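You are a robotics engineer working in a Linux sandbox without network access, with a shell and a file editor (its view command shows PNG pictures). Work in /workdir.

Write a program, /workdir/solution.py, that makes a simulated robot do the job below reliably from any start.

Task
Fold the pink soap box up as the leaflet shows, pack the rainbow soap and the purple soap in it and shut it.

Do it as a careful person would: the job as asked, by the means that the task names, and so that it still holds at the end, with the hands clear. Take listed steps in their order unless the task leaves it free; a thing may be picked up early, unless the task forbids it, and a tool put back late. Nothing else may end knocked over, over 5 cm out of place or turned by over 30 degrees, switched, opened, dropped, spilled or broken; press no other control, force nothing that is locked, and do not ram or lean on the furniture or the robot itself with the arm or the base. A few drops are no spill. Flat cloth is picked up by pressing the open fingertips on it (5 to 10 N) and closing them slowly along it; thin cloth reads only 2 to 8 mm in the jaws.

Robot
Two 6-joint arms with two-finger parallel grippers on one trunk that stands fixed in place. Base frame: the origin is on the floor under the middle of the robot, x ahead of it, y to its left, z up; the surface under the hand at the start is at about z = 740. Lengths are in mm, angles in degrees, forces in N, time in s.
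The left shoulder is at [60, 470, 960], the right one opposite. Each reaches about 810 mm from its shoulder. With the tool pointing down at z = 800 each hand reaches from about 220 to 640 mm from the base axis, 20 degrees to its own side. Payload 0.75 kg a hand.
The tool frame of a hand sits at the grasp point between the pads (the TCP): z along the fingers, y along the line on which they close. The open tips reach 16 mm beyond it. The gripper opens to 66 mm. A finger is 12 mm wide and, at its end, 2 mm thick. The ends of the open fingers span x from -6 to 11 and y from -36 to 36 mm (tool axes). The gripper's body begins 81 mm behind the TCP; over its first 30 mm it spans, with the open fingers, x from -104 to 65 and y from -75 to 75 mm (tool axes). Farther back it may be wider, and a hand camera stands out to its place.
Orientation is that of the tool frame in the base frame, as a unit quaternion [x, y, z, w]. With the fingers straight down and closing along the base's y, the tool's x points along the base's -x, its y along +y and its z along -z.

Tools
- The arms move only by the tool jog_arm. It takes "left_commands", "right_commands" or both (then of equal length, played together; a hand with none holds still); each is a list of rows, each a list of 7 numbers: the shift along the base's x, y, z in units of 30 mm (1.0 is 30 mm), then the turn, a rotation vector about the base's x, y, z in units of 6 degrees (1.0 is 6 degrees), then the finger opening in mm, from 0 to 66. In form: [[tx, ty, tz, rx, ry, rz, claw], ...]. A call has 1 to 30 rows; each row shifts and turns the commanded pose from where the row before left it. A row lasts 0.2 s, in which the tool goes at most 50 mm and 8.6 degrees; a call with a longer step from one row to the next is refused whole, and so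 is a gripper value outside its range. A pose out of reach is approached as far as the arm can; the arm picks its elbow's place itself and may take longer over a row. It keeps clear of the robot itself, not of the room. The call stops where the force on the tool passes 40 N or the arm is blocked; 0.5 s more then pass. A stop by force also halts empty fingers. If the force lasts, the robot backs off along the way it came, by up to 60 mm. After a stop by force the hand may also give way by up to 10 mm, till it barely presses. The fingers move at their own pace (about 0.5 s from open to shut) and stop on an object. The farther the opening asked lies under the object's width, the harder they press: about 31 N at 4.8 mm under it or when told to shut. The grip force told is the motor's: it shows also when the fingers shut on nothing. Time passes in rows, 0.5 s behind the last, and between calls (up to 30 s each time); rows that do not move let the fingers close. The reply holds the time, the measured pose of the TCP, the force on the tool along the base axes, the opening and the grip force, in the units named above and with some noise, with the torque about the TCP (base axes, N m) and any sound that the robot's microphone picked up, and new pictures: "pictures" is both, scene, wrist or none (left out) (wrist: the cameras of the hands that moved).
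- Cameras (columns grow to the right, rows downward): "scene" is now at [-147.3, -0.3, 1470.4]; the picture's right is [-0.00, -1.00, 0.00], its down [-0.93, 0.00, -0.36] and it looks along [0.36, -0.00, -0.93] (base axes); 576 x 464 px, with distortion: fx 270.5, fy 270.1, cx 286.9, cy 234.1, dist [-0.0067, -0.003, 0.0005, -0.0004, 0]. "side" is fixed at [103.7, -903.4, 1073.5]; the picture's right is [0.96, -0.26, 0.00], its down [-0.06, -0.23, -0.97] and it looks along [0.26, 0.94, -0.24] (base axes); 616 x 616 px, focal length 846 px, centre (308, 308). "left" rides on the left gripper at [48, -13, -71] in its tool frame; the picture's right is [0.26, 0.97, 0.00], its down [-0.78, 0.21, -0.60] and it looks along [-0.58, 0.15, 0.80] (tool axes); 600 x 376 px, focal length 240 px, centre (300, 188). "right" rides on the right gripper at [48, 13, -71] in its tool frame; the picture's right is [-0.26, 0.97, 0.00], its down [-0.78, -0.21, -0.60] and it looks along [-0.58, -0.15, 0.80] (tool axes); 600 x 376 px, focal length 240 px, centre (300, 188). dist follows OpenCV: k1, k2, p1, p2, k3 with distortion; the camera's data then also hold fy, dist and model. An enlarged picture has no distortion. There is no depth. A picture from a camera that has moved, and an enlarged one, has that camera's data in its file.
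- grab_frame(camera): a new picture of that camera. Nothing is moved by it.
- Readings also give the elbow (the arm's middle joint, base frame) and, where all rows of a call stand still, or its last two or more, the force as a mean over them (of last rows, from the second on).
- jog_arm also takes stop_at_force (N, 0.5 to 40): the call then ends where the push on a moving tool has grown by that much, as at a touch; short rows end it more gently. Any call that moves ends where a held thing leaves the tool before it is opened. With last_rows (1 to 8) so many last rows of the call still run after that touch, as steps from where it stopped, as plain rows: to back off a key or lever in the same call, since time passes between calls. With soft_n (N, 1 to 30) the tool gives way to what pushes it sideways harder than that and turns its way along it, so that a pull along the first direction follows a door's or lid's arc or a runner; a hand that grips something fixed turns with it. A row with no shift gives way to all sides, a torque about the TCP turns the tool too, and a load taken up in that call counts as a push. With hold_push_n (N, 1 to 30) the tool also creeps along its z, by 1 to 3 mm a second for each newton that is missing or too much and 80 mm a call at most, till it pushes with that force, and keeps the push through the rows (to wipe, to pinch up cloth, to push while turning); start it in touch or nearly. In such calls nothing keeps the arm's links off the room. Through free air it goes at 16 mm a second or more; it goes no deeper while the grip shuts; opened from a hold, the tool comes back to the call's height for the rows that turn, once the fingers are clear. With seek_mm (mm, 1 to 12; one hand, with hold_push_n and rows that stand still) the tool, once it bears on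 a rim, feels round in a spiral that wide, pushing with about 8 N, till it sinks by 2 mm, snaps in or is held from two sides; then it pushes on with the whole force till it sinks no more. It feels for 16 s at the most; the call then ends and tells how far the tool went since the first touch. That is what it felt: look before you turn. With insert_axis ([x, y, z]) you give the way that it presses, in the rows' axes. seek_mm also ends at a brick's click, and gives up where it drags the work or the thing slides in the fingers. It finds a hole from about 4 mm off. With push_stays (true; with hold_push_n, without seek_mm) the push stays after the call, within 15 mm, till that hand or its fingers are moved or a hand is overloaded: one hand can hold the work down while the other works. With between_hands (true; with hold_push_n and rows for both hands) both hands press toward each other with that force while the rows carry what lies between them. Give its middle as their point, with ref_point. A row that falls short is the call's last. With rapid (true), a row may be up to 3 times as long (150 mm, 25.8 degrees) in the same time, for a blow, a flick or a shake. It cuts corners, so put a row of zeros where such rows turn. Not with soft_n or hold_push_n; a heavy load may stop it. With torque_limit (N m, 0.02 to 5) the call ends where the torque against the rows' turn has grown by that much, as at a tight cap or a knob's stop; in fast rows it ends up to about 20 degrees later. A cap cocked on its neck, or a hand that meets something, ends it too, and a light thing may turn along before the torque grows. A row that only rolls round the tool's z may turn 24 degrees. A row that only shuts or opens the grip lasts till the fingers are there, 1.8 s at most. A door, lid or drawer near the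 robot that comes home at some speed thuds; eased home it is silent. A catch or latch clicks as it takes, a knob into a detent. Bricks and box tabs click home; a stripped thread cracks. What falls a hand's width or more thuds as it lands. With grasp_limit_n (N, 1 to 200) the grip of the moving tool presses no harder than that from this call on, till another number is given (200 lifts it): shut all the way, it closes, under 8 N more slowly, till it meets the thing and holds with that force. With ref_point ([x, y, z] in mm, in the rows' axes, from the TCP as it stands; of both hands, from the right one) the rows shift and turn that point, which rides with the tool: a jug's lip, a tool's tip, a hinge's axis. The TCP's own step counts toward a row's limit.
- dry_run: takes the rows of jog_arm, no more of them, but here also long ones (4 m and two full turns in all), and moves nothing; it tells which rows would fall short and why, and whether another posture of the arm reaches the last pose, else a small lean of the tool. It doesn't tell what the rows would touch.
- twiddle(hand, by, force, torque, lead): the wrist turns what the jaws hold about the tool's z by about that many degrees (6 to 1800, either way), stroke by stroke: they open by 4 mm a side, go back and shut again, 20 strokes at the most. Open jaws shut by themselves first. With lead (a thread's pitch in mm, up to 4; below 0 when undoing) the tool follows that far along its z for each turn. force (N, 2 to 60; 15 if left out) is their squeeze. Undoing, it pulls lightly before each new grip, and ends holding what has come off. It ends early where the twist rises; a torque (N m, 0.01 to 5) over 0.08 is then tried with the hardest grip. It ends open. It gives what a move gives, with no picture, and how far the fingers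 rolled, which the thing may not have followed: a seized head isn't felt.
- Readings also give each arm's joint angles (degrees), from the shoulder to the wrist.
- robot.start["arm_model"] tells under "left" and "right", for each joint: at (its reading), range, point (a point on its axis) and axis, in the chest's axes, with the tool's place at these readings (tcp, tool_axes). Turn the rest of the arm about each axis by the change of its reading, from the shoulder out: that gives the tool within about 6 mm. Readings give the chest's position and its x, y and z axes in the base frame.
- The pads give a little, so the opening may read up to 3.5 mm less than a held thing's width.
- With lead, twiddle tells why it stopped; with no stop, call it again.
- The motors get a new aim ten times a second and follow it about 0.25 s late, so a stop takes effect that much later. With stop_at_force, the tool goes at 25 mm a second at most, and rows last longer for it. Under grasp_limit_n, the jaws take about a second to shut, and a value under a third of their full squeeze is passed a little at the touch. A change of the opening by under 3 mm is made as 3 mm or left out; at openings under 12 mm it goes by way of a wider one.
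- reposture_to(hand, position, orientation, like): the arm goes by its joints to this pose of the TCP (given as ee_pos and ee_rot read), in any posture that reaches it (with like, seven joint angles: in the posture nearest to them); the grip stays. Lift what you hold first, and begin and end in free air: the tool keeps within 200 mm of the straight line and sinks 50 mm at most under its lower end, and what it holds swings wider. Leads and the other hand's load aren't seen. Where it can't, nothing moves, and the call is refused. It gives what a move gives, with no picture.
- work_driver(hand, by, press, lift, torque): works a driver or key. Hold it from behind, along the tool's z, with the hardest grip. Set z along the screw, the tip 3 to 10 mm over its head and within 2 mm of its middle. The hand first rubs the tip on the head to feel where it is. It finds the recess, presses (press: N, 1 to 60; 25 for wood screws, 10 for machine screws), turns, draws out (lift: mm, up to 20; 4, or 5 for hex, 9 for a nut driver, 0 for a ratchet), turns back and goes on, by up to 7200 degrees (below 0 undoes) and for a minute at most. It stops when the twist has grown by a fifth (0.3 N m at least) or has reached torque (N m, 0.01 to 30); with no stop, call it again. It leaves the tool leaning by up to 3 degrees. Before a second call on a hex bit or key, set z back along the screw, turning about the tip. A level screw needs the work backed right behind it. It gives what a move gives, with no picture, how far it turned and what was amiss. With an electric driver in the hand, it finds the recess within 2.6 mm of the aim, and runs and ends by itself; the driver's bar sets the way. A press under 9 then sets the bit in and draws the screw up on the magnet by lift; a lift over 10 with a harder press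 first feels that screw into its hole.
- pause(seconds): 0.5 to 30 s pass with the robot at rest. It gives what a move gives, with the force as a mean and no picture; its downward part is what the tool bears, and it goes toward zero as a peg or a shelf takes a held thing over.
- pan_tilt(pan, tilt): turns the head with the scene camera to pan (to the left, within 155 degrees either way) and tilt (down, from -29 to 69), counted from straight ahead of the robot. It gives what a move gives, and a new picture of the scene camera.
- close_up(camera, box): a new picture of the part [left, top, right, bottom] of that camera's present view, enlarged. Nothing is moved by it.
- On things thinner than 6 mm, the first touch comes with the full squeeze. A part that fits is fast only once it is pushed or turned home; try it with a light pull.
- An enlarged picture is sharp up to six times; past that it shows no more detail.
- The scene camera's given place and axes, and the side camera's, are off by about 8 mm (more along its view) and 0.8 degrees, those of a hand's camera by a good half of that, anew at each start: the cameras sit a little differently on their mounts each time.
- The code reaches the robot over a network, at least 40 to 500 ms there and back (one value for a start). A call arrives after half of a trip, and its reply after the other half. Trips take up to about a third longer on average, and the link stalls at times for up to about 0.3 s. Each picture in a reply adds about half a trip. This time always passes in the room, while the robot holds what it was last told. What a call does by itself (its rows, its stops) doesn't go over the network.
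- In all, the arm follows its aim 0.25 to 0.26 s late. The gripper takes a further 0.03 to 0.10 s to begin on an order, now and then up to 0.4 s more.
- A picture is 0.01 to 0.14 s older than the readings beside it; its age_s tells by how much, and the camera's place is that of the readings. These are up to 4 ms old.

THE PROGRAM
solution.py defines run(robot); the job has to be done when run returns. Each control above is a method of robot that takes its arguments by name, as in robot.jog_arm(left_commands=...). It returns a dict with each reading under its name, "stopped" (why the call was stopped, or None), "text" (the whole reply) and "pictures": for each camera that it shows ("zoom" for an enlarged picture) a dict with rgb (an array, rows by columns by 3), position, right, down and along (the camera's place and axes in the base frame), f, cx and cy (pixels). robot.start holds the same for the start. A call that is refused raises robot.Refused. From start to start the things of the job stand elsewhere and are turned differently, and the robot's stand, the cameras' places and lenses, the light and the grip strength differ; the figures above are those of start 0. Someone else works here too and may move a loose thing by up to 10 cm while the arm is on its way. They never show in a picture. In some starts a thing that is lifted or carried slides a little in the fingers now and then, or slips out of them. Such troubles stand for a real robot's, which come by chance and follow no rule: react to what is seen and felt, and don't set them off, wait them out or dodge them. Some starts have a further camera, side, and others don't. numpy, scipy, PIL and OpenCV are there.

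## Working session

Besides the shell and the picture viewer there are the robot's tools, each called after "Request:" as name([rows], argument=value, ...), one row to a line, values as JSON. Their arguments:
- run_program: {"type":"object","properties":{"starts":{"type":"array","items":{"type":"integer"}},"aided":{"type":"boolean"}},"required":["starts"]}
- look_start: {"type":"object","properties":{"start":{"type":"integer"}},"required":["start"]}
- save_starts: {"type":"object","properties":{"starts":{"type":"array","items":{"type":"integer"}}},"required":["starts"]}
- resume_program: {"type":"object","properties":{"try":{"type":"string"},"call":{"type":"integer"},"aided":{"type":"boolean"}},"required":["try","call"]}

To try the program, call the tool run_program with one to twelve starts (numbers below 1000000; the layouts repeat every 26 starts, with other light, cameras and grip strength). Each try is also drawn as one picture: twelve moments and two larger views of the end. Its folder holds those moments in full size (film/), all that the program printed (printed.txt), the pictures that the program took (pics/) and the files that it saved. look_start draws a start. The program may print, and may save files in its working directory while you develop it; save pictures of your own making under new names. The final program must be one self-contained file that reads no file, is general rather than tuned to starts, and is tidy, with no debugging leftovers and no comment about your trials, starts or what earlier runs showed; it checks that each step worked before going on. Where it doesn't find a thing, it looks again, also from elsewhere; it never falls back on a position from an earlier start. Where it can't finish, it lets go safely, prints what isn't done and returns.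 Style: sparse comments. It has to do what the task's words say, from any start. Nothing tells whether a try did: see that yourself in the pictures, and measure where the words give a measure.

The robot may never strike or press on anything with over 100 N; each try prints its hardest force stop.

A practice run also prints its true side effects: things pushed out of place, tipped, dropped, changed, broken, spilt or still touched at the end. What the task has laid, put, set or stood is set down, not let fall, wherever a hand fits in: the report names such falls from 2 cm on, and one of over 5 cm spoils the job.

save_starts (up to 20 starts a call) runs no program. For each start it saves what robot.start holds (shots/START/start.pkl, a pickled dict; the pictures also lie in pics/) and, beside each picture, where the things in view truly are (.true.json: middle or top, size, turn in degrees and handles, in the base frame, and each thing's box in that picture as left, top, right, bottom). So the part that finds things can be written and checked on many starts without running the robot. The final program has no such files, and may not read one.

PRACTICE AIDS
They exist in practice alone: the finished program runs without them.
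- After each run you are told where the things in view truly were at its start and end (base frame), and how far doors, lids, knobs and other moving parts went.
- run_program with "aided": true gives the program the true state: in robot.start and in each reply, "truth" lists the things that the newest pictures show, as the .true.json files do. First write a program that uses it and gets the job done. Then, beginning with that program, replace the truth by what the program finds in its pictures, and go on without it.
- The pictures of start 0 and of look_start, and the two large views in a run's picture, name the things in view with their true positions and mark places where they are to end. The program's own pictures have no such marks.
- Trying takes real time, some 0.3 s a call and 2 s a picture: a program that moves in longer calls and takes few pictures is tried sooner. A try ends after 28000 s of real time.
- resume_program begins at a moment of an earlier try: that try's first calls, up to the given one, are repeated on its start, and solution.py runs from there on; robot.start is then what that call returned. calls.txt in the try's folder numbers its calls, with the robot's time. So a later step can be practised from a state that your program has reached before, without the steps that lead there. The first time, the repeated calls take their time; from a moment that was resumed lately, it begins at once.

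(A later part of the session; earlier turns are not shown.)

```bash
cd /workdir && cat src/f_job.py
```

```text
STEPS = [["left side", "right side"], ["front wall"], ["left lid wing", "right lid wing"], ["lid flap"],
         ["soaps and lid"]]
ROLLS = (90, -90)
SOAP_PLACES = {"rainbow soap": -35, "purple soap": 35}
CARRY_HEIGHT = 48
SOAP_GRIPS = list(product((0, 14, 27), (0, 180)))
# Front wall: way of one finger (outward, up, lean) that bends its top over, and of both fingers that roll it in.
BEND = [(73, 0, 12), (71.5, 8, 8), (70, 15, 3), (66, 23, -4), (60, 27, -8), (51, 29, -6), (38, 29, 3), (26, 27, 10)]
ROLL_IN = [((66, 57), (38, 75)), ((62, 31), (34, 51)), ((42, 30), (14, 51)), ((28, 30), (0, 55)), ((17, 31), (-11, 58)),
           ((8, 31), (-20, 58)), ((4, 31), (-25, 54)), ((4, 28), (-27, 46)), ((3, 24), (-28, 37)), ((3, 20), (-27, 29)),
           ((2, 17), (-24, 22)), ((2, 12), (-21, 15)), ((2, 9), (-19, 11))]
ROCK = [(-4, 0), (-5, 15), (-4, 0), (-5, 15), (-4, -6)]
# Lid flap: outer finger, inner finger, force.
LEVER = [(38, 3, -18, 28, 0, 0), (14, 3, -42, 28, -3, 0), (14, 7, -42, 18, -8, -1), (15, 12, -40, 8, -8, -5),
         (13, 14, -38, 3, -8, -14), (6, 18, -38, 3, -6, -18)]
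# Lid: back wall's angle, lid's angle, how far below its edge the leading finger bears, the hand's lean.
LIFT_LID = [(4, 9, 18, 36), (14, 10, 17, 38), (30, 10, 15, 38), (50, 10, 13, 38), (70, 10, 12, 38),
            (90, 12, 12, 38), (89, 18, 30, 38)]
TIP_LID = [(44, 14, 38, 38), (66, 14, 38, 38), (89, 20, 38, 38), (89, 34, 38, 38), (89, 48, 38, 38), (89, 63, 38, 38)]
LID_IN, LID_SHUT = (89, 78, 38, 30), (89, 91, 36, 22)
# Tucking: way (y, z) of the fingers whose flank takes the flap's edge along, and their force.
TUCK = [(-59, 59, 1, 0), (-54, 54, 3, -2), (-48, 50, 4, -2), (-42, 47, 5, -1)]


def ear_grip(name, angle, flip, rise=0):
    panel = PANELS[name]
    up, out = PANELS[panel.parent].out, panel.out
    axes = turn(cross(out, up), 15) @ np.c_[-flip * out, flip * cross(up, out), -up]
    frame = panel_frames(ORIGIN, {name: angle, panel.parent: 83})[name]
    return frame * Pose(panel.crease + 33 * out + (2.5 + rise) * up, axes)


def front_wall(*angles):
    return dict(zip(("front wall", "wall top", "inner wall"), angles))


def soap_grip(lean, roll):
    return Pose((0, 0, -12), aim(0, lean, roll))


def approach(pose):
    return pose.shifted(0, 0, 15) * Pose((0, 0, -60))


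def soap_place(x, yaw):
    return Pose((x, 5, CARD + SOAP[2]), turn(UP, yaw))


def behind_lid(box, roll):
    return Crease(box, "back wall", roll, 0, lean=36)


def on_lid(crease, wall, lid, below, lean):
    """One finger bears on the lid, the other hangs behind the back wall. Gives pose, opening and the way to push."""
    along, outside = vec(cosd(wall + lid), sind(wall + lid)), vec(sind(wall + lid), -cosd(wall + lid))
    edge = vec(0, CARD / 2) + 36.1 * vec(cosd(wall), sind(wall)) + 94 * along + CARD / 2 * outside
    across, flank = vec(cosd(lean), -sind(lean)), vec(sind(lean - 24), cosd(lean - 24))
    end = edge - below * (flank if flank @ outside < 0 else along) + 2 * across * (across @ outside > 0)
    return *crease.straddle(end + np.clip((end[1] - 12) / sind(lean), 0.01, 64) * across, end), crease.vector(*-outside)


ASIDE = Pose((-50, 0, 0))  # brings the end of the box out from behind the fingers
ON_SOAPS = Pose((0, -8, CARD + SOAP[2] + 2.5), aim(90, 32, 180))
OVER_SOAPS = ON_SOAPS.shifted(0, 0, 60)


def at_front(y, z, roll):
    return Pose((0, y, z), aim(90, 28, roll))


class Job:
    def __init__(self, robot):
        self.robot, self.rig = robot, Rig(robot)
        self.planner = Planner(self.rig)
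        self.box, self.angles, self.soaps, self.packed = flat_pose(350, 100, 0), {}, {}, set()
        self.scene_error, self.done, self.tried, self.states = np.zeros(3), [], [], [{}]
        self.held_at = self.in_hand = None

    # Looking

    def survey(self):
        """Finds the box from the head, in whichever of its possible states explains the picture best, and the soaps."""
        view, fits = self.rig.overview(), []
        view.pose.p -= self.scene_error
        for state in self.states:
            angles = {**self.angles, **state}
            if rough := find_box(view, angles, self.box, 60 if self.angles else 180):
                box, bent, _, _ = fit_box(view, rough, angles, vec(10, 10, 1, 0.1, 0.1, 5), state, (8, 5, 3))
                fits.append((explained(view, box, bent), box, {name: max(0, bent[name]) for name in state}))
        if not fits:
            raise Failed("the box isn't seen")
        if len(fits) > 1: LOG("states", [(f[0], *f[2].values()) for f in fits])  #DEV
        _, box, state = max(fits, key=first)
        self.box = flat_pose(*box.p[:2], box.yaw)
        self.angles.update(state)
        plane = Pose((400, -50, TABLE + 27))
        seen = {name: soap for name in SOAP_PLACES if (soap := find_soap(view, name, plane, 450))}
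        self.soaps.update(seen)
        self.packed = (self.packed - set(seen)) | {name for name in seen if self.lies_right(seen[name])}
        on_table = self.rig.room.on_table if self.done else self.box(card_points({}))
        self.rig.room = Room(view, self.box, self.angles, seen.values(), on_table)
        TRUTH("survey", None, self.box)  #DEV

    def prepare(self):
        self.scene_error = np.zeros(3)
        self.survey()
        before = self.box
        calibrated = calibrate(self.rig, before)
        self.scene_error = before.p - calibrated.p
        self.survey()
        if np.abs(calibrated.to(self.box) * (1, 1, 1, 0, 0, 100)).max() > 6:
            raise Failed("the blank moved while it was measured")
        self.box = calibrated

    def sight(self, arm, states):
        """The box's pose by the hand's camera, and the creases named in the state that fits best; None if none fits."""
        view, fits = self.rig.look(arm), []
        if self.in_hand:
            view.hide_soap(arm.pose * self.in_hand)
        for state in states:
            if found := track_box(view, self.box, {**self.angles, **state}, state):
                box, angles = found
                measured = {name: max(0, angles[name]) for name in state}
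                fits.append((explained(view, box, angles), flat_pose(*box.p[:2], box.yaw), measured))
        box, angles = max(fits, key=first)[1:] if fits else (self.box, states[0]); LOG("locate", arm.name, FITS[-2:], self.box.to(box)[:2], angles, [(f[0], *f[2].values()) for f in fits] if len(fits) > 1 else ""); TRUTH("", None, box); KEEP(view, box, {**self.angles, **angles})  #DEV
        return max(fits, key=first)[1:] if fits else None

    def locate(self, arm, *states):
        found, here = self.sight(arm, states or [{}]), arm.target
        if found is None:
            self.rig.move(arm, here.shifted(0, 0, 55))
            found = self.sight(arm, states or [{}])
            self.rig.move(arm, here)
        if found is None:
            raise Failed("the box isn't where it was expected")
        self.box, angles = found
        self.angles.update(angles)

    # Holding and moving the box

    def hold(self, arm, hold):
        if self.held_at is None:
            self.rig.travel(arm, self.box * hold.shifted(0, 0, 70), claw=40)
            seen, before = self.sight(arm, [{}]), self.box
            if not seen or np.linalg.norm(seen[0].p - before.p) > 14:
                self.locate(self.rig.other(arm))
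                if np.linalg.norm(self.box.p - before.p) > 10:
                    raise Failed("the box has moved")
                seen = [self.box]
            pose = seen[0] * hold
        elif np.allclose(self.held_at.p, hold.p):
            return
        else:
            pose = arm.target.shifted(self.box.R @ (hold.p - self.held_at.p))
            self.let_go(arm, 20)
        self.rig.move(arm, pose.shifted(0, 0, 15), speed=15, claw=0, free=True)
        self.held_at = hold
        self.rig.press(arm, pose)

    def let_go(self, arm, rise=70):
        pose, self.held_at = arm.target, None
        rows = arm.stay(3, load=NO_FORCE) + arm.rows([pose.shifted(0, 0, 8), pose.shifted(0, 0, rise)], 20)
        self.rig.send({arm: rows})

    def set_to(self, arm, hover, opening, hold, *creases):
        """Brings the worker over its work and the helper down on the box. Measures creases that were begun before."""
        self.rig.travel(arm, self.box * hover, claw=opening)
        if self.held_at is None:
            self.locate(arm, {name: self.angles[name] for name in creases if name in self.angles})
        self.hold(self.rig.other(arm), hold)
        self.locate(arm)

    def drag(self, handle, path):
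        rig, arms = self.rig, handle.arms
        if len(arms) == 1:
            rig.park(rig.other(arms[0]))
        # The fingers creep on the card, so a turn is made in short legs.
        for leg in np.array_split(np.arange(1, len(path)), (len(path) + 2) // 4 if handle.turns else 1):
            for arm, pose in zip(arms, handle.poses(self.box, 65)):
                rig.travel(arm, pose, claw=30)
            self.locate(arms[0])
            if np.linalg.norm(self.box.p - path[leg[0] - 1].p) > 25:
                return
            rig.move_together(arms, [handle.poses(self.box, 10)], 15)
            rig.move_together(arms, [handle.poses(self.box)], 3, DRAG_FORCE)
            rig.move_together(arms, [handle.poses(path[k]) for k in leg], 10)
            LOG("dragged", [arm.pose.p - arm.target.p for arm in arms], (*path[leg[-1]].p[:2], path[leg[-1]].yaw))  #DEV
            rig.move_together(arms, [handle.poses(path[leg[-1]], height) for height in (4, 65)], 15, NO_FORCE)
            self.survey()

    def carry(self, grip, path):
        rig, arm = self.rig, grip.arm
        rig.park(rig.other(arm))
        above = grip.pose.shifted(0, 0, 30) * Pose((0, 0, -35))
        rig.travel(arm, self.box * above, claw=30)
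        self.locate(arm)
        if np.linalg.norm(self.box.p - path[0].p) > 25:
            return
        start = self.box * grip.pose
        rig.send({arm: arm.rows([start * Pose((0, 0, -24))], 15) + arm.rows([start], 6) + arm.stay(4, claw=0)})
        LOG("carry", arm.width)  #DEV
        if arm.width < 0.9:
            raise Failed("the hand missed the wall")
        rig.move(arm, *[box * grip.pose for box in path[1:]], speed=12)
        self.box = path[-1]
        away = [self.box * grip.pose * Pose((0, 0, -24)), self.box * above]
        rig.send({arm: arm.stay(2, claw=30) + arm.rows(away, 15)})
        self.locate(arm)

    # Folding

    def pry(self, arm, crease, push, radius, angle):
        """Lifts a flat panel by friction on its cut edge and keeps it up until the crease has taken a set."""
        rig, holder, length, low = self.rig, self.rig.other(arm), crease.length, 2 * sind(crease.lean)
        height, holding_down = radius * sind(angle), holder.load
        rig.move(arm, crease.pose(length + 6, 9), speed=12, claw=crease.opening, free=True)
        rig.move(arm, crease.pose(length + 5, low), speed=3, load=-9 * UP)
        LOG("table", crease.place(arm) - (length, 0), arm.force)  #DEV
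        rig.move(arm, crease.pose(length, low), speed=1.5, load=crease.vector(-5, -8))
        for share in (0.5, 0.8, 1):
            rig.send({arm: arm.stay(2, load=crease.vector(-share * push, -7)),
                      holder: holder.stay(2, load=crease.vector(0.5 * share * push, holder.load[2]))})
            rig.bear_down(holder)
        LOG("pressed", crease.place(arm) - (length, 0), arm.force); TRUTH("", arm.name)  #DEV
        for z in np.arange(0.25, 2.3, 0.15) * height:
            a = np.degrees(np.arcsin(min(z, crease.place(arm)[1] + 5, height) / radius))
            force = crease.vector(-push * cosd(a) - 3 * sind(a), 3 * cosd(a) - push * sind(a))
            rig.move(arm, crease.pose(length - radius * (1 - cosd(a)), low + z), load=force)
            MORE(crease.place(arm) - (length, 0), round(crease.out @ arm.force))  #DEV
            if crease.place(arm)[1] > 0.92 * height:
                break
        self.robot.pause(seconds=2)
        LOG("pried", crease.place(arm) - (length, 0), height); TRUTH("", arm.name)  #DEV
        rows = arm.rows([crease.pose(length + 2, 0.6 * height)], 3, load=NO_FORCE)
        rows += arm.rows([crease.pose(length + 9, 8)], 6)
        rig.send({arm: rows, holder: holder.stay(3, load=0.8 * holding_down)})
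        rig.bear_down(holder)

    def overfold(self, arm, crease, angle, seconds, force=4):
        """Gets under a panel that stands a little open, and folds it far over for a while."""
        rig, length, radius = self.rig, crease.length, 0.67 * crease.length
        rig.move(arm, crease.pose(length + 8, 8), speed=12, claw=crease.opening)
        rig.move(arm, crease.pose(length + 4, 0), speed=6, load=-2 * UP)
        rows = []
        for a in np.r_[12:min(angle, 90):7, 90:angle:8, angle]:
            if a < 90:
                z = np.clip(length * sind(a) - 5 - 0.1 * a, 0, radius)
            else:
                z = CARD / 2 * (1 - cosd(a)) + radius * sind(a)
            load = force * crease.vector(-sind(max(a, 90)), cosd(max(a, 90)))
            rows += arm.rows([crease.pose(crease.touching(a, z), z)], 6, load=load)
        rig.send({arm: rows})
        if angle < 90:
            LOG("swing", crease.place(arm) - (crease.touching(a, z), z)); TRUTH("", arm.name)  #DEV
            rig.urge(arm, -crease.out, 1.5)
        self.robot.pause(seconds=seconds)
        LOG("over", crease.place(arm) - (crease.touching(a, z), z)); TRUTH("", arm.name)  #DEV

    def fold_part(self, name, opening, spots):
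        ways = {}
        for roll in ROLLS:
            wide, crease = Crease(ORIGIN, name, roll, 40), Crease(ORIGIN, name, roll, opening)
            length = crease.length
            ways[roll] = [(wide.pose(length + 12, 60), 40, NO_FORCE),
                          (wide.pose(length + 3, 0), 40, wide.vector(-16, 4.5)),
                          (wide.pose(length - 6, 20), 40, wide.vector(-15, -3)),
                          (crease.pose(0, 22), opening, crease.vector(-10, 0)),
                          (crease.pose(-17, 15), opening, NO_FORCE),
                          (crease.pose(-15, length + 35), opening, NO_FORCE)]
        return Part(ways, spots)

    def fold_up(self, arm, name, roll, hold, opening, angle, seconds, enough):
        length, pries, folds = PANELS[name].length, 0, 0
        hover = Crease(ORIGIN, name, roll, 40).pose(length + 12, 60)
        self.set_to(arm, hover, 40, hold, name)
        while self.angles.setdefault(name, 0) < enough - max(folds - 1, 0):
            if max(pries, folds) == 4:
                raise Failed(f"the {name} doesn't stay up")
            if folds:
                self.rig.travel(arm, self.box * hover, claw=40)
            if self.angles[name] < 9:
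                self.pry(arm, Crease(self.box, name, roll, 40), 16 + 2 * pries, length, 35 if length > 30 else 45)
                self.rig.move(arm, self.box * hover, free=True)
                self.locate(arm, {name: 12})
                pries += 1
            else:
                crease = Crease(self.box, name, roll, opening)
< truncated lines 290-484 >
...s[name]) / 2)
            raise Failed("the lid flap doesn't stay up")

        return Stage(name, [Part(ways, product((0, -22, 22), (15, 5, 25)))], {name: 60}, perform)

    def lever_flap(self, arm, crease, reach):
        """One finger presses the lid down while the other bends the flap up behind it."""
        rig, again = self.rig, self.angles["lid flap"] >= 25
        steps = np.array([(26, 45, -36, 45, 0, 0), (24, 14, -38, 10, 0, 0), *LEVER[-2:]] if again else LEVER, float)
        steps = np.r_[steps, [(reach, 20, -38, 3, -4, -18)]]
        pose, opening = crease.straddle(steps[0, :2], steps[0, 2:4])
        rig.move(arm, pose, speed=8, claw=opening)
        for a, b in zip(steps, steps[1:]):
            rows = []
            for step in np.linspace(a, b, int(np.abs(a - b)[:4].max() / 4) + 2)[1:]:
                pose, opening = crease.straddle(step[:2], step[2:4])
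                rows += arm.rows([pose], 10, claw=opening, load=crease.vector(*step[4:]))
            with suppress(Slipped):
                rig.send({arm: rows})
            LOG("lever", b[:4], crease.out @ (arm.pose.p - pose.p), arm.pose.p[2] - pose.p[2], arm.width - opening); TRUTH("", arm.name)  #DEV
        self.robot.pause(seconds=4)
        rig.move(arm, arm.target.shifted(0, 0, 15), crease.pose(0, 70), speed=10, claw=40, load=NO_FORCE)

    # Packing and shutting

    def choose_grip(self, name):
        """The easiest arm and grip for a soap, with the hand's poses for taking and for laying it."""
        options = []
        for arm, (lean, roll), half_turn, yaw in product(self.rig.arms, SOAP_GRIPS, (0, 180), (90, -90)):
            grip = Pose((0, 0, 0), turn(UP, half_turn)) * soap_grip(lean, roll)
            place = soap_place(SOAP_PLACES[name], yaw) * soap_grip(lean, roll)
            take = self.soaps[name] * grip
            way = take.to(self.box * place)
            poses = approach(take), *(take.step(k * way).shifted(0, 0, 45) for k in np.linspace(0, 1, 7))
            keys = [(pose.shifted(0, 0, -TABLE), 66, NO_FORCE) for pose in poses]
            turning = np.linalg.norm(way[3:])
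            if turning < 2.7:
                effort = self.planner.hardest(arm, np.zeros((1, 3)), keys, 1.3)[0]
                effort += 0.3 * (self.tried.count((name, lean, roll)) // 2)
                options.append((effort + turning / 30 + lean / (700 if roll else 150), lean, roll, arm, grip, place))
        cost, lean, roll, *choice = min(options, key=first)
        self.tried.append((name, lean, roll))
        if not np.isfinite(cost):
            raise Failed(f"the {name} is out of reach")
        LOG("grip", cost, choice[0].name, np.degrees(np.arccos(-choice[1].R[2, 2])), np.degrees((self.soaps[name] * choice[1]).to(self.box * choice[2])[5]))  #DEV
        return choice

    def pack(self, name):
        rig = self.rig
        if name not in self.soaps:
            raise Failed(f"the {name} isn't seen")
        arm, grip, place = self.choose_grip(name)
        rig.park(rig.other(arm))
        for _ in range(3):
            rig.travel(arm, approach(self.soaps[name] * grip), claw=66)
            before, found = self.soaps[name], find_soap(rig.look(arm), name, self.soaps[name], 110)
            if found is None:
                raise Failed(f"the {name} isn't where it was seen")
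            if abs(wrap(found.yaw - before.yaw)) > 90:
                found = found * Pose((0, 0, 0), turn(UP, 180))
            self.soaps[name] = found
            if np.linalg.norm(found.p - before.p) < 20:
                break
        SOAPLOG(name, found)  #DEV
        take = self.soaps[name] * grip
        rig.move(arm, take.shifted(0, 0, 25), speed=15, free=True)
        rig.send({arm: arm.rows([take], 5) + arm.stay(4, claw=0)})
        LOG("soap grip", arm.width)  #DEV
        if not 45 < arm.width < 54:
            raise Failed(f"the hand missed the {name}")
        self.in_hand = grip.inv()
        rig.move(arm, take.shifted(0, 0, CARRY_HEIGHT), speed=15, free=True)
        try:
            self.bring(arm, place)
        except Slipped:
            raise
        except Failed:
            rig.move(arm, take.shifted(0, 0, CARRY_HEIGHT))
            self.lay(arm, take)
            raise
        self.lay(arm, self.box * place)
        found = find_soap(rig.look(arm), name, self.box * place * grip.inv(), 30)
        SOAPLOG(name, found)  #DEV
        if not (found and self.lies_right(found)):
            raise Failed(f"the {name} doesn't lie right in the box")
        self.packed.add(name)

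    def bring(self, arm, place):
        """Carries the soap level to its place over the box, and looks whether the box is still there."""
        for _ in range(3):
            before = self.box
            self.rig.move(arm, (before * place).shifted(0, 0, CARRY_HEIGHT), free=True)
            if arm.width < 45:
                raise Slipped("the soap slipped")
            self.locate(arm)
            if np.linalg.norm(self.box.p - before.p) < 12:
                return
        raise Failed("the box keeps moving")

    def lay(self, arm, pose):
        self.rig.move(arm, pose.shifted(0, 0, 42), pose.shifted(0, 0, 8), speed=8)
        self.rig.move(arm, pose.shifted(0, 0, -3), speed=4, load=-3 * UP)
        clear = pose.shifted(0, 0, 25)
        self.rig.send({arm: arm.stay(2, claw=57, load=NO_FORCE) + arm.rows([clear, clear * Pose((0, 0, -50))], 10)})
        self.in_hand = None

    def lies_right(self, soap):
        corners = (self.box.inv() * soap)(list(product((-32, 32), (-25, 25), [0])))
        return (np.abs(corners[:, :2] - (0, 5)) < (73, 43)).all()

    def push_lid(self, arm, crease, steps, force):
        rows = []
        for a, b in zip(steps, steps[1:]):
            for step in np.linspace(a, b, 5)[1:]:
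                pose, opening, inward = on_lid(crease, *step)
                rows += arm.rows([pose], 6, opening, force * (inward - crease.out * (b[0] < 35)))
        self.rig.send({arm: rows})
        LOG("lid", steps[-1], self.box.R.T @ (arm.pose.p - pose.p), arm.width); TRUTH("", arm.name)  #DEV

    def raise_lid(self, front, back, crease):
        """The back hand pushes the lid up till it stays half open. The front hand holds the box down by the soaps."""
        rig, pressing = self.rig, self.box * ON_SOAPS
        rig.move(front, pressing.shifted(0, 0, 15), free=True)
        rig.send({front: front.rows([pressing], 4) + front.stay(4, load=-18 * UP)})
        rig.move(back, crease.pose(165, 80), crease.pose(158, 14), claw=0, free=True)
        rig.move(back, crease.pose(145, 4), crease.pose(125, 4), speed=4, load=crease.vector(-3, 0))
        self.push_lid(back, crease, LIFT_LID, 3)
        self.robot.pause(seconds=3)
        self.push_lid(back, crease, [LIFT_LID[-1], TIP_LID[0]], 0)
        away = [pressing.shifted(0, 0, 8), pressing.shifted(0, 0, 35)]
        rig.send({front: front.stay(3, load=NO_FORCE) + front.rows(away, 8)})

    def tip_lid(self, front, back, crease, roll):
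        """The back hand brings the lid most of the way down, while the front hand keeps the box from sliding."""
        at = lambda y, z: self.box * at_front(y, z, roll)
        self.rig.move(front, at(-72, 65), at(-68, 25), speed=12, claw=0, free=True)
        self.rig.move(front, at(-55, 25), speed=4)
        self.push_lid(back, crease, TIP_LID, 4)

    def tuck(self, front, back, crease, roll):
        """The front hand bends the flap in past the wall, and the back hand lowers the lid."""
        rig, rearward = self.rig, self.box.R[:, 1]
        at = lambda y, z: self.box * at_front(y, z, roll)
        rig.move(front, at(-66, 28), speed=6)
        for further in (0, 3, 6):
            rig.move(front, at(-69, 65), speed=6, free=True)
            rig.move(front, at(-65, 61), speed=3, free=True)
            for y, z, push, lift in TUCK:
                rig.move(front, at(y + further * (y > -45), z), speed=3, load=push * rearward + lift * UP)
                LOG("tuck", self.box.inv()(front.pose.p)[1:], self.box.R.T @ (back.pose.p - back.target.p)); TRUTH("", front.name)  #DEV
            rig.urge(front, rearward, 1)
            rig.move(front, load=front.load + 4 * UP)
            LOG("urged", self.box.inv()(front.pose.p)[1:]); TRUTH("", front.name)  #DEV
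            self.push_lid(back, crease, [TIP_LID[-1], LID_IN], 10)
            rig.urge(back, -UP, 3)
            LOG("sink", back.pose.p[2] - back.target.p[2], self.box.inv()(front.pose.p)[1:], back.force); TRUTH("", front.name)  #DEV
            rig.move(front, at(-52, 48), speed=2, load=NO_FORCE)
            rig.move(front, at(-66, 52), speed=5)
            LOG("off", self.box.R.T @ (back.pose.p - back.target.p)); TRUTH("", front.name)  #DEV
            if rig.urge(back, -UP, 1) < 1:
                return
            self.push_lid(back, crease, [LID_IN, TIP_LID[-1]], 2)
        raise Failed("the flap doesn't go in")

    def shut(self, front, roll, back_roll):
        rig, back = self.rig, self.rig.other(front)
        stations = {front: self.box * OVER_SOAPS, back: behind_lid(self.box, back_roll).pose(90, 125) * ASIDE}
        for arm in sorted(stations, key=lambda arm: np.linalg.norm(arm.target.p - self.box.p)):
            rig.travel(arm, stations[arm], claw=60)
        self.locate(back, {name: self.angles[name] for name in ("back wall", "lid") if self.angles["back wall"] > 15})
        crease, swing = behind_lid(self.box, back_roll), self.angles["back wall"] + self.angles["lid"]
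        if swing < 160:
            self.locate(front)
            if swing < 60:
                self.raise_lid(front, back, crease)
            else:
                rig.move(back, on_lid(crease, *TIP_LID[0])[0], free=True)
            self.tip_lid(front, back, crease, roll)
            self.tuck(front, back, crease, roll)
        rig.move(front, self.box * at_front(-110, 90, roll))
        if swing >= 160:
            rig.move(back, on_lid(crease, *LID_IN)[0].shifted(crease.vector(12, 30)), free=True)
        self.push_lid(back, crease, [LID_IN, LID_SHUT], 12)
        short = rig.urge(back, -UP, 0)
        LOG("pressed", short, back.force); TRUTH("", front.name)  #DEV
        self.robot.pause(seconds=5)
        away = [back.target.shifted(crease.vector(*place)) for place in ((6, 10), (20, 80))]
        rig.move(back, *away, speed=8, load=NO_FORCE)
        if short > 5:
            raise Failed("the lid doesn't go down")

    def packing_stage(self, name):
        places = {(grip, yaw): [(soap_place(x, yaw) * soap_grip(*grip), 57, NO_FORCE) for x in SOAP_PLACES.values()]
                  for grip, yaw in product(SOAP_GRIPS, (90, -90))}
        tucks = {roll: [(OVER_SOAPS, 60, NO_FORCE), (ON_SOAPS, 60, -18 * UP), (at_front(-70, 25, roll), 0, NO_FORCE),
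                        (at_front(-40, 45, roll), 0, vec(0, 10, 0))] for roll in ROLLS}
        pushes = {}
        for roll in ROLLS:
            crease = behind_lid(ORIGIN, roll)
            pushes[roll] = [(crease.pose(90, 125) * ASIDE, 64, NO_FORCE), (crease.pose(165, 80), 0, NO_FORCE),
                            (crease.pose(145, 4), 0, NO_FORCE)]
            for step in (*LIFT_LID[1::2], TIP_LID[-1], LID_SHUT):
                pose, opening, inward = on_lid(crease, *step)
                pushes[roll].append((pose, opening, 8 * inward))
        nearer = "right" if sum(soap.p[1] - self.box.p[1] for soap in self.soaps.values()) <= 0 else "left"
        states = [{"back wall": wall, "lid": lid}
                  for wall, lid in ((5, 10), (28, 14), (52, 20), (52, 42), (85, 84), (87, 96))]

        def perform(arm, ways):
            for soap in sorted(set(SOAP_PLACES) - self.packed):
                self.rig.travel(arm, self.box * OVER_SOAPS, claw=66)
                self.locate(arm)
                self.pack(soap)
            CHECK("packed", self)  #DEV
            self.shut(arm, ways[1][0], ways[2][0])
            self.robot.pause(seconds=5)
            self.survey()
            if self.angles["back wall"] + self.angles["lid"] < 171:
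                raise Failed("the lid doesn't stay shut")

        return Stage(name, [Part(places), Part(tucks), Part(pushes, by_helper=True)], {}, perform, states, [nearer])

    # The whole

    def withdraw(self):
        """Lets go of whatever is held or pressed, and rises clear."""
        for arm in sorted(self.rig.arms, key=lambda arm: arm.load[2] < -10):
            arm.give_in()
            pose, opening = arm.pose, min(66, arm.width + 12) if arm.width > 0.9 else 0
            with suppress(Failed, self.robot.Refused):
                rows = arm.stay(3, claw=opening)
                if pose.p[2] < TABLE + 90:
                    rows += arm.rows([pose * Pose((0, 0, -15)), (pose * Pose((0, 0, -40))).shifted(0, 0, 40)], 10)
                self.rig.send({arm: rows})
        self.held_at = self.in_hand = None

    def persist(self, action):
        for tries_left in range(5, -1, -1):
            try:
                if tries_left < 5:
                    self.survey()
                return action()
            except (Failed, self.robot.Refused, ValueError, cv2.error) as trouble:
                if not isinstance(trouble, Failed): LOG("ODD", traceback.format_exc()[-700:])  #DEV
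                LOG("TROUBLE", str(trouble)[:200]); TRUTH("", "left"); GIVE_UP()  #DEV
                self.withdraw()
                if not tries_left:
                    raise Failed(str(trouble)) from None

    def advance(self, stages):
        """Slides the box to where one of the stages is easy, and does that one."""
        for slides in range(8):
            stage, choice, slide = self.planner.plan(stages, self.box, self.angles, 0.05 * slides)
            if choice:
                worker = choice[0]
                helper = self.rig.other(worker)
                self.rig.park(helper)
                self.states = stage.states
                stage.perform(*choice)
                self.states = [{}]
                self.rig.park(worker)
                if self.held_at:
                    self.let_go(helper)
                return stage
            LOG("slide", slide[0].label, [(*b.p[:2], b.yaw) for b in slide[1][::len(slide[1]) - 1]], len(slide[1]))  #DEV
            (self.carry if isinstance(slide[0], Grip) else self.drag)(*slide)
        raise Failed(f"the box can't be brought into place for the {stage.name}")

    def assemble(self):
        makers = self.side_stage, self.front_stage, self.wing_stage, self.flap_stage, self.packing_stage
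        for names, stage_for in zip(STEPS, makers):
            while stages := [stage_for(name) for name in names if name not in self.done]:
                self.done.append(self.persist(lambda: self.advance(stages)).name)
                CHECK(self.done[-1].replace(" ", "_"), self)  #DEV

    def work(self):
        if self.done: return self.assemble()  #DEV
        self.persist(self.prepare)
        self.done.append("measuring")
        CHECK("ready", self)  #DEV
        self.assemble()
```

```bash
cd /workdir && sed -n 286,490p src/f_job.py
```

```text
                self.locate(arm, {name: 12})
                pries += 1
            else:
                crease = Crease(self.box, name, roll, opening)
                self.overfold(arm, crease, angle + 3 * folds, seconds)
                self.rig.move(arm, crease.pose(-0.3 * length, length), crease.pose(0, length + 20),
                              crease.pose(-15, length + 35), speed=10, load=NO_FORCE)
                self.locate(arm, {name: 0.58 * angle})
                folds += 1

    def fold_ear(self, arm, name, flip):
        """Takes the ear by its faces and turns it about its crease, which also keeps the side upright."""
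        rig = self.rig
        at = lambda angle, rise=0: self.box * ear_grip(name, angle, flip, rise)
        rig.travel(arm, at(self.angles.get(name, 0), 50), claw=26)
        self.locate(arm, {name: self.angles[name]} if name in self.angles else {})
        start = self.angles.setdefault(name, 0)
        rig.send({arm: arm.rows([at(start, 50), at(start, 25)], 15) + arm.rows([at(start)], 6) + arm.stay(4, claw=0)})
        LOG("ear", arm.width)  #DEV
        if arm.width < 0.9:
            raise Failed(f"the hand missed the {name}")
        rig.move(arm, *[at(angle) for angle in np.linspace(start, 146, 12)[1:]], speed=9)
        LOG("turned", arm.width); TRUTH("", arm.name)  #DEV
        if arm.width < 0.9:
            raise Slipped(f"the {name} slipped from the fingers")
        self.robot.pause(seconds=7)
        rows = arm.rows([at(angle) for angle in np.linspace(146, 90, 5)[1:]], 9) + arm.stay(2, claw=20)
        rig.send({arm: rows + arm.rows([at(90, 50)], 12)})
        self.angles[name] = 86

    def side_stage(self, name):
        ears = [ear for ear, panel in PANELS.items() if panel.parent == name]
        spots = list(product(-PANELS[name].out[0] * vec(28, 18, 38), (0, -12, 12, -24, 24, -34, 34)))
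        twists = [Part({flip: [(ear_grip(ear, angle, flip, rise), 26, NO_FORCE)
                               for angle, rise in ((0, 50), (0, 0), (35, 0), (70, 0), (110, 0), (146, 0), (90, 50))]
                        for flip in (1, -1)}, spots) for ear in ears]

        def perform(arm, ways):
            if not any(ear in self.angles for ear in ears):
                self.fold_up(arm, name, *ways[0], 26, 137, 7, 76)
            for ear, (flip, hold) in zip(ears, ways[1:]):
                if self.angles.get(ear, 0) < 75:
                    self.hold(self.rig.other(arm), hold)
                    self.fold_ear(arm, ear, flip)

        return Stage(name, [self.fold_part(name, 26, spots), *twists], {name: 79, **dict.fromkeys(ears, 86)}, perform)

    def wing_stage(self, name):
        spots = list(product(-PANELS[name].out[0] * vec(30, 20, 40), (135, 108, 168)))

        def perform(arm, ways):
            self.fold_up(arm, name, *ways[0], 22, 166, 1.5, 87)

        return Stage(name, [self.fold_part(name, 22, spots)], {name: 96}, perform)

    def front_stage(self, name):
        front = lambda box, roll: Crease(box, name, roll, 30, length=76.3)
        foot = lambda box, roll: Crease(box, name, roll, 50, lean=22, length=38.2)
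        curls, rolls = {}, {}
        for roll in ROLLS:
            crease, under = front(ORIGIN, roll), foot(ORIGIN, roll)
            curls[roll] = [(crease.pose(45, 100) * ASIDE, 30, NO_FORCE),
                           (crease.pose(82, 0), 30, crease.vector(-10, 4)),
                           *[(crease.pose(*place), 30, crease.vector(-9, 0)) for place in BEND[3:]],
                           (under.pose(40, 0), 50, crease.vector(-12, 7)),
                           (under.pose(5, 25), 50, crease.vector(-10, 0))]
            rolls[roll] = [(*crease.straddle(*places), crease.vector(-6, 0)) for places in ROLL_IN[::2]]
        locked = front_wall(89, 80, 99)
        result = {**locked, "left side": 88.5, "right side": 88.5}

        def perform(arm, ways):
            (first_roll, first_hold), (second_roll, second_hold) = ways
            hover, helper = curls[first_roll][0][0], self.rig.other(arm)
            curl = lambda: self.angles.get("wall top", 0) + self.angles.get("inner wall", 0)
            self.set_to(arm, hover, 30, first_hold, *(locked if curl() > 45 else [name]))
            self.angles = {**front_wall(0, 0, 0), **self.angles}
            for _ in range(8):
                wall = self.angles[name]
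                if wall > 80 and curl() > 160:
                    return self.angles.update(result)
                if wall > 38 and curl() > 45:
                    self.ways = arm.name, ways; CHECK("curled", self)  #DEV
                    self.states = [front_wall(50, 65, 5), front_wall(50, 50, 60), locked]
                    self.hold(helper, second_hold)
                    clicks = self.roll_in(arm, front(self.box, second_roll))
                    self.angles.update(result)
                    if clicks < 2:
                        self.rig.travel(arm, self.box * hover, claw=30)
                        self.locate(arm, locked)
                    continue
                self.hold(helper, first_hold)
                if curl() > 45:
                    self.states = [front_wall(47), front_wall(15), front_wall(3)]
                    self.swing_up(arm, foot(self.box, first_roll))
                else:
                    self.states = [front_wall(2, 64), front_wall(30, 12), front_wall(0, 12)]
                    self.bend_top(arm, front(self.box, first_roll))
                self.rig.move(arm, arm.target.shifted(0, 0, 30), self.box * hover, claw=30, free=True)
                self.locate(arm, *self.states)
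            raise Failed("the front wall doesn't stay")

        parts = Part(curls, product((0, -22, 22), (24, 32, 40))), Part(rolls, product((0, -22, 22), (68, 80)))
        return Stage(name, parts, result, perform)

    def bend_top(self, arm, crease):
        """Bends the front wall's top over. The finger leans inward, which keeps the wall itself flat."""
        rig = self.rig
        if self.angles["front wall"] > 18:
            rig.move(arm, crease.pose(70, 95), crease.pose(-10, 95), crease.pose(-5, 50), speed=12, claw=30)
            rig.move(arm, crease.pose(12, 36), crease.pose(24, 20), crease.pose(30, 3), speed=5, load=-12 * UP)
            self.robot.pause(seconds=6)
            rig.move(arm, crease.pose(30, 60), crease.pose(88, 60), speed=12, load=NO_FORCE)
        if self.angles["wall top"] < 20:
            self.pry(arm, crease, 10, 48, 47)
        way = [place for place in BEND if place[1] >= 40 * sind(self.angles["wall top"]) - 14]
        rig.move(arm, crease.pose(84, way[0][1] + 8), speed=12, claw=30)
        rig.move(arm, crease.pose(80, *way[0][1:]), speed=6, load=-2 * UP)
        for place in way:
            rig.move(arm, crease.pose(*place), speed=4, load=crease.vector(-min(3 + place[1] / 4, 9), -place[1] / 12))
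            LOG(place, crease.place(arm)); TRUTH("", arm.name)  #DEV
        rig.urge(arm, -crease.out)
        self.robot.pause(seconds=5)
        LOG("bent", crease.place(arm)); TRUTH("", arm.name)  #DEV
        rig.move(arm, crease.pose(45, 30, -4), crease.pose(64, 30), speed=8, load=NO_FORCE)

    def swing_up(self, arm, crease):
        """Raises the wall with its bent top between the fingers, and stops short of the ears."""
        self.rig.move(arm, crease.pose(70, 42), speed=12, claw=crease.opening, free=True)
        if self.angles["front wall"] < 9:
            self.pry(arm, crease, 12, crease.length, 40)
        else:
            self.overfold(arm, crease, 83, 5, 7)
        self.rig.move(arm, crease.pose(40, 22), crease.pose(46, 68), speed=8, load=NO_FORCE)

    def roll_in(self, arm, crease):
        """Takes the curled wall between the fingers, draws it down into the box and squeezes till the tabs click."""
        rig = self.rig
        pose, opening = crease.straddle(*ROLL_IN[0])
        rig.travel(arm, pose, claw=opening)
        for places in ROLL_IN[1:]:
            pose, opening = crease.straddle(*places)
            miss = rig.servo(arm, pose, 12, opening, 2, 3)
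            LOG(places, crease.out @ (arm.pose.p - pose.p), arm.pose.p[2] - pose.p[2], arm.width - opening, np.linalg.norm(rig.other(arm).force)); TRUTH("", arm.name)  #DEV
            if miss > 6.5:
                raise Failed("the front wall jams")
        self.crease = crease.origin, crease.R, arm.name; CHECK("rolled", self)  #DEV
        return self.snap_in(arm, crease)

    def snap_in(self, arm, crease):
        """Squeezes the wall's foot, pulls outward while the tabs drag on the floor, and rocks it till they click."""
        at = lambda middle, lean: Pose(crease.origin + crease.vector(middle, 9), crease.leaning(lean))

        def squeeze(middle, lean, opening, *force):
            rows, heard = arm.rows([at(middle, lean)], 3, opening, crease.vector(*force)) + arm.stay(2), ""
            with suppress(Slipped):
                heard = self.rig.send({arm: rows})["text"]
            LOG("rock", middle, lean, force, arm.pose.p[2] - TABLE, arm.width, heard.count("click")); TRUTH("", arm.name)  #DEV
            return heard.count("click")

        squeeze(-9, 0, arm.claw, 0, -14)
        if arm.width > 28.5:
            raise Failed("the front wall has uncurled")
        clicks = squeeze(-7, 0, 0, 0, -14)
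        for pull in (6, 11, 15):
            if arm.width > 17:
                clicks += squeeze(-8, 0, 0, pull, -2)
        for middle, lean in ROCK * 4:
            if clicks < 2:
                clicks += squeeze(middle, lean, 0, 12 * (arm.width > 17), -14)
        rows = arm.rows([at(-4, 0)], 6, load=NO_FORCE) + arm.stay(3, claw=30)
        self.rig.send({arm: rows + arm.rows([at(-4, 0).shifted(0, 0, 70)], 15)})
        if not clicks:
            raise Failed("the tabs didn't click")
        return clicks

    def flap_stage(self, name):
        lid = lambda box, roll: Crease(box, "back wall", roll, 40, length=156.6)
        flap = lambda box, roll: Crease(box, name, roll, 40)
        ways = {}
        for roll in ROLLS:
            crease = lid(ORIGIN, roll)
            ways[roll] = [(crease.pose(168, 70), 40, NO_FORCE), (crease.pose(165, 0), 40, crease.vector(-9, 3)),
                          (crease.pose(112, 96), 40, crease.vector(-8, -5)),
                          *[(*flap(ORIGIN, roll).straddle(step[:2], step[2:4]), crease.vector(*step[4:]))
                            for step in LEVER[1::2]]]

        def perform(arm, chosen):
            (roll, hold), = chosen
            self.set_to(arm, ways[roll][0][0], 40, hold, name)
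            reach = 4.0
            for _ in range(4):
                if self.angles.setdefault(name, 0) < 25:
                    self.pry(arm, lid(self.box, roll), 9, 125, 50)
                self.lever_flap(arm, flap(self.box, roll), reach)
                self.angles.update({"back wall": 6, "lid": 8})
                self.locate(arm, {name: 58})
                if self.angles[name] > 54:
                    return
                reach -= min(5, (60 - self.angles[name]) / 2)
            raise Failed("the lid flap doesn't stay up")

        return Stage(name, [Part(ways, product((0, -22, 22), (15, 5, 25)))], {name: 60}, perform)

    def lever_flap(self, arm, crease, reach):
        """One finger presses the lid down while the other bends the flap up behind it."""
```

```bash
cd /workdir && sed -n 75,150p runs/101_start329/log.txt | cut -c1-330
```

```text
#131 plan right side here 1.3 there [360.  140.   41.8] 0.86 0.15
#131 slide [left left side 1 0] [[361 160 81.8] [360 140 41.8]] 6
#134 locate left [[127 0.79] [133 0.79]] [-0.1  0.8] {}  |  err [-2.3 -2.1 -1.2]
#135 carry 1.9
#138 locate left [[148 0.87] [150 0.87]] [0.8 2.6] {}  |  err [-1.2 -1.4 -1.2] at [362. 144.  43.   0.]
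#138 plan right side here 0.70 there [380.  140.   41.8] 0.85 0.13
#138 do right side [360.8 142.6  41.8] 0.70 left [[-90 [-18.0 0.0 0.0 36.0 0.60]] [-1 [-18.0 0.0 0.0 36.0 0.60]] [-1 [-18.0 0.0 0.0 36.0 0.60]]]
#140 locate left [[84 0.95] [84 0.96]] [ 0.2 -1.4] {}  |  err [-1.  -2.8 -1. ]
#143 locate right [[139 1.00] [139 1.00]] [-2.  -3.2] {}  |  err [-3.1 -6.  -1. ]
#145 press right [  0.   0. -14.] [ 1.1  3.8 13.7]
#146 press right [  0.    0.  -24.9] [ 6.6 18.8 23. ]
#147 locate left [[76 0.87] [77 0.87]] [ 0.  -0.7] {}  |  err [-1.  -3.5 -1.1]
#149 table [4.8 0.8] [-2.2  1.9 20.6]
#151 press right [  3.    2.7 -24.9] [-0.5  4.2 26.1]
#152 press right [  3.    2.7 -27.8] [ 1.4 10.3 26.5]
#153 press right [  4.8   4.3 -27.8] [-1.2  7.9 29.7]
#154 press right [  6.    5.3 -27.8] [-5.7 -2.9 31.5]
#154 pressed [-3.4  0.6] [18.5  7.9 -3.1] |  | [-5.1  8.1] 18 | [-5.4  9.3] 19 | [-6.9 13.3] 19 | [-7.9 16.7] 18 | [-9.  19.1] 17
#161 pried [-9.  19.1] 20.8 |  {RS:34.7} at [360. 142.  44.   0.]
#163 press right [  0.    0.  -19.9] [ 1.3  4.4 22. ]
#164 press right [  0.    0.  -25.4] [ 1.9  4.9 26.3]
#165 press right [  0.    0.  -28.2] [ 3.1 12.  28.5]
#167 locate left [[69 0.77] [66 0.78]] [-3.6  0.5] {right side:17.8}  |  {RS:15.6} err [-2.6 -1.1 -1. ]
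#171 over [-0.3  0.6] |  {RS:140 RFE:-12.7 RBE:-12.7}
#174 locate left [[53 0.72] [56 0.72]] [0. 0.] {right side:79.5}  |  {RS:82.2 RBE:-0.80 RFE:-0.70} err [-1.6 -0.1 -2. ]
#176 locate left [[59 0.66] [62 0.69]] [0. 0.] {right side:79.5}  |  err [-1.6 -0.1 -2. ]
#177 TROUBLE the box isn't where it was expected | 
#185 find_box 1.0 [360 135 42.0]
#185 soap rainbow soap 11 [ 323.6 -137.7  767. ] -129
#185 soap purple soap 6 [ 391.3 -203.7  767. ] 44.0
#185 survey err [ 0.9 -3.8 -0. ]
#185 plan right side here 0.77 there [380. 120.  34.] 0.79 0.13
#185 do right side [360.9 137.2  44. ] 0.77 left [[-90 [-18.0 0.0 0.0 36.0 0.60]] [-1 [-18.0 0.0 0.0 36.0 0.60]] [-1 [-18.0 0.0 0.0 36.0 0.60]]]
#187 locate left [[33 0.35] [32 0.35]] [0. 0.] {right side:17.8}  |  err [ 0.9 -3.8 -0. ]
#189 locate left [[61 0.41] [144 0.68]] [0. 0.] {right side:17.8}  |  err [ 0.9 -3.8 -0. ]
#190 TROUBLE the box isn't where it was expected | 
#196 find_box 1.0 [360 135 44.0]
#196 soap rainbow soap 11 [ 323.6 -137.7  767. ] -129
#196 soap purple soap 6 [ 391.3 -203.7  767. ] 44.0
#196 survey err [ 0.7 -4.  -0. ]
#196 plan right side here 0.78 there [380. 120.  34.] 0.79 0.13
#196 do right side [360.7 137.   44. ] 0.78 left [[-90 [-18.0 0.0 0.0 36.0 0.60]] [-1 [-18.0 0.0 0.0 36.0 0.60]] [-1 [-18.0 0.0 0.0 36.0 0.60]]]
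#198 locate left [[32 0.32] [82 0.69]] [0. 0.] {right side:17.8}  |  err [ 0.7 -4.  -0. ]
#200 locate left [[55 0.41] [140 0.69]] [0. 0.] {right side:17.8}  |  err [ 0.7 -4.  -0. ]
#201 TROUBLE the box isn't where it was expected | 
#207 find_box 1.0 [360 135 44.0]
#207 soap rainbow soap 11 [ 323.6 -137.7  767. ] -129
#207 soap purple soap 6 [ 391.3 -203.7  767. ] 44.0
#207 survey err [ 0.7 -4.2  0.1]
#207 plan right side here 0.78 there [380.  120.   34.1] 0.79 0.13
#207 do right side [360.7 136.8  44.1] 0.78 left [[-90 [-18.0 0.0 0.0 36.0 0.60]] [-1 [-18.0 0.0 0.0 36.0 0.60]] [-1 [-18.0 0.0 0.0 36.0 0.60]]]
#209 locate left [[33 0.35] [95 0.73]] [0. 0.] {right side:17.8}  |  err [ 0.7 -4.2  0.1]
#211 locate left [[58 0.40] [163 0.73]] [0. 0.] {right side:17.8}  |  err [ 0.7 -4.2  0.1]
#212 TROUBLE the box isn't where it was expected | 
#218 find_box 1.0 [360 135 44.1]
#218 soap rainbow soap 11 [ 323.6 -137.7  767. ] -129
#218 soap purple soap 6 [ 391.3 -203.7  767. ] 44.0
#218 survey err [ 0.7 -4.1  0.1]
#218 plan right side here 0.78 there [380.  120.   34.1] 0.79 0.13
#218 do right side [360.7 136.9  44.1] 0.78 left [[-90 [-18.0 0.0 0.0 36.0 0.60]] [-1 [-18.0 0.0 0.0 36.0 0.60]] [-1 [-18.0 0.0 0.0 36.0 0.60]]]
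#220 locate left [[32 0.34] [91 0.71]] [0. 0.] {right side:17.8}  |  err [ 0.7 -4.1  0.1]
#222 locate left [[58 0.42] [162 0.70]] [0. 0.] {right side:17.8}  |  err [ 0.7 -4.1  0.1]
#223 TROUBLE the box isn't where it was expected | 
#229 find_box 1.0 [360 135 44.1]
#229 soap rainbow soap 11 [ 323.6 -137.7  767. ] -129
#229 soap purple soap 6 [ 391.3 -203.7  767. ] 44.0
#229 survey err [ 0.7 -4.1 -0. ]
#229 plan right side here 0.78 there [380. 120.  34.] 0.79 0.13
#229 do right side [360.7 136.9  44. ] 0.78 left [[-90 [-18.0 0.0 0.0 36.0 0.60]] [-1 [-18.0 0.0 0.0 36.0 0.60]] [-1 [-18.0 0.0 0.0 36.0 0.60]]]
#231 locate left [[33 0.37] [31 0.73]] [0. 0.] {right side:17.8}  |  err [ 0.7 -4.1 -0. ]
#233 locate left [[60 0.43] [153 0.68]] [0. 0.] {right side:17.8}  |  err [ 0.7 -4.1 -0. ]
#234 TROUBLE the box isn't where it was expected | 
#239 final
#239 Traceback (most recent call last):
  File "solution.py", line 2117, in run
    experiment(job)
```

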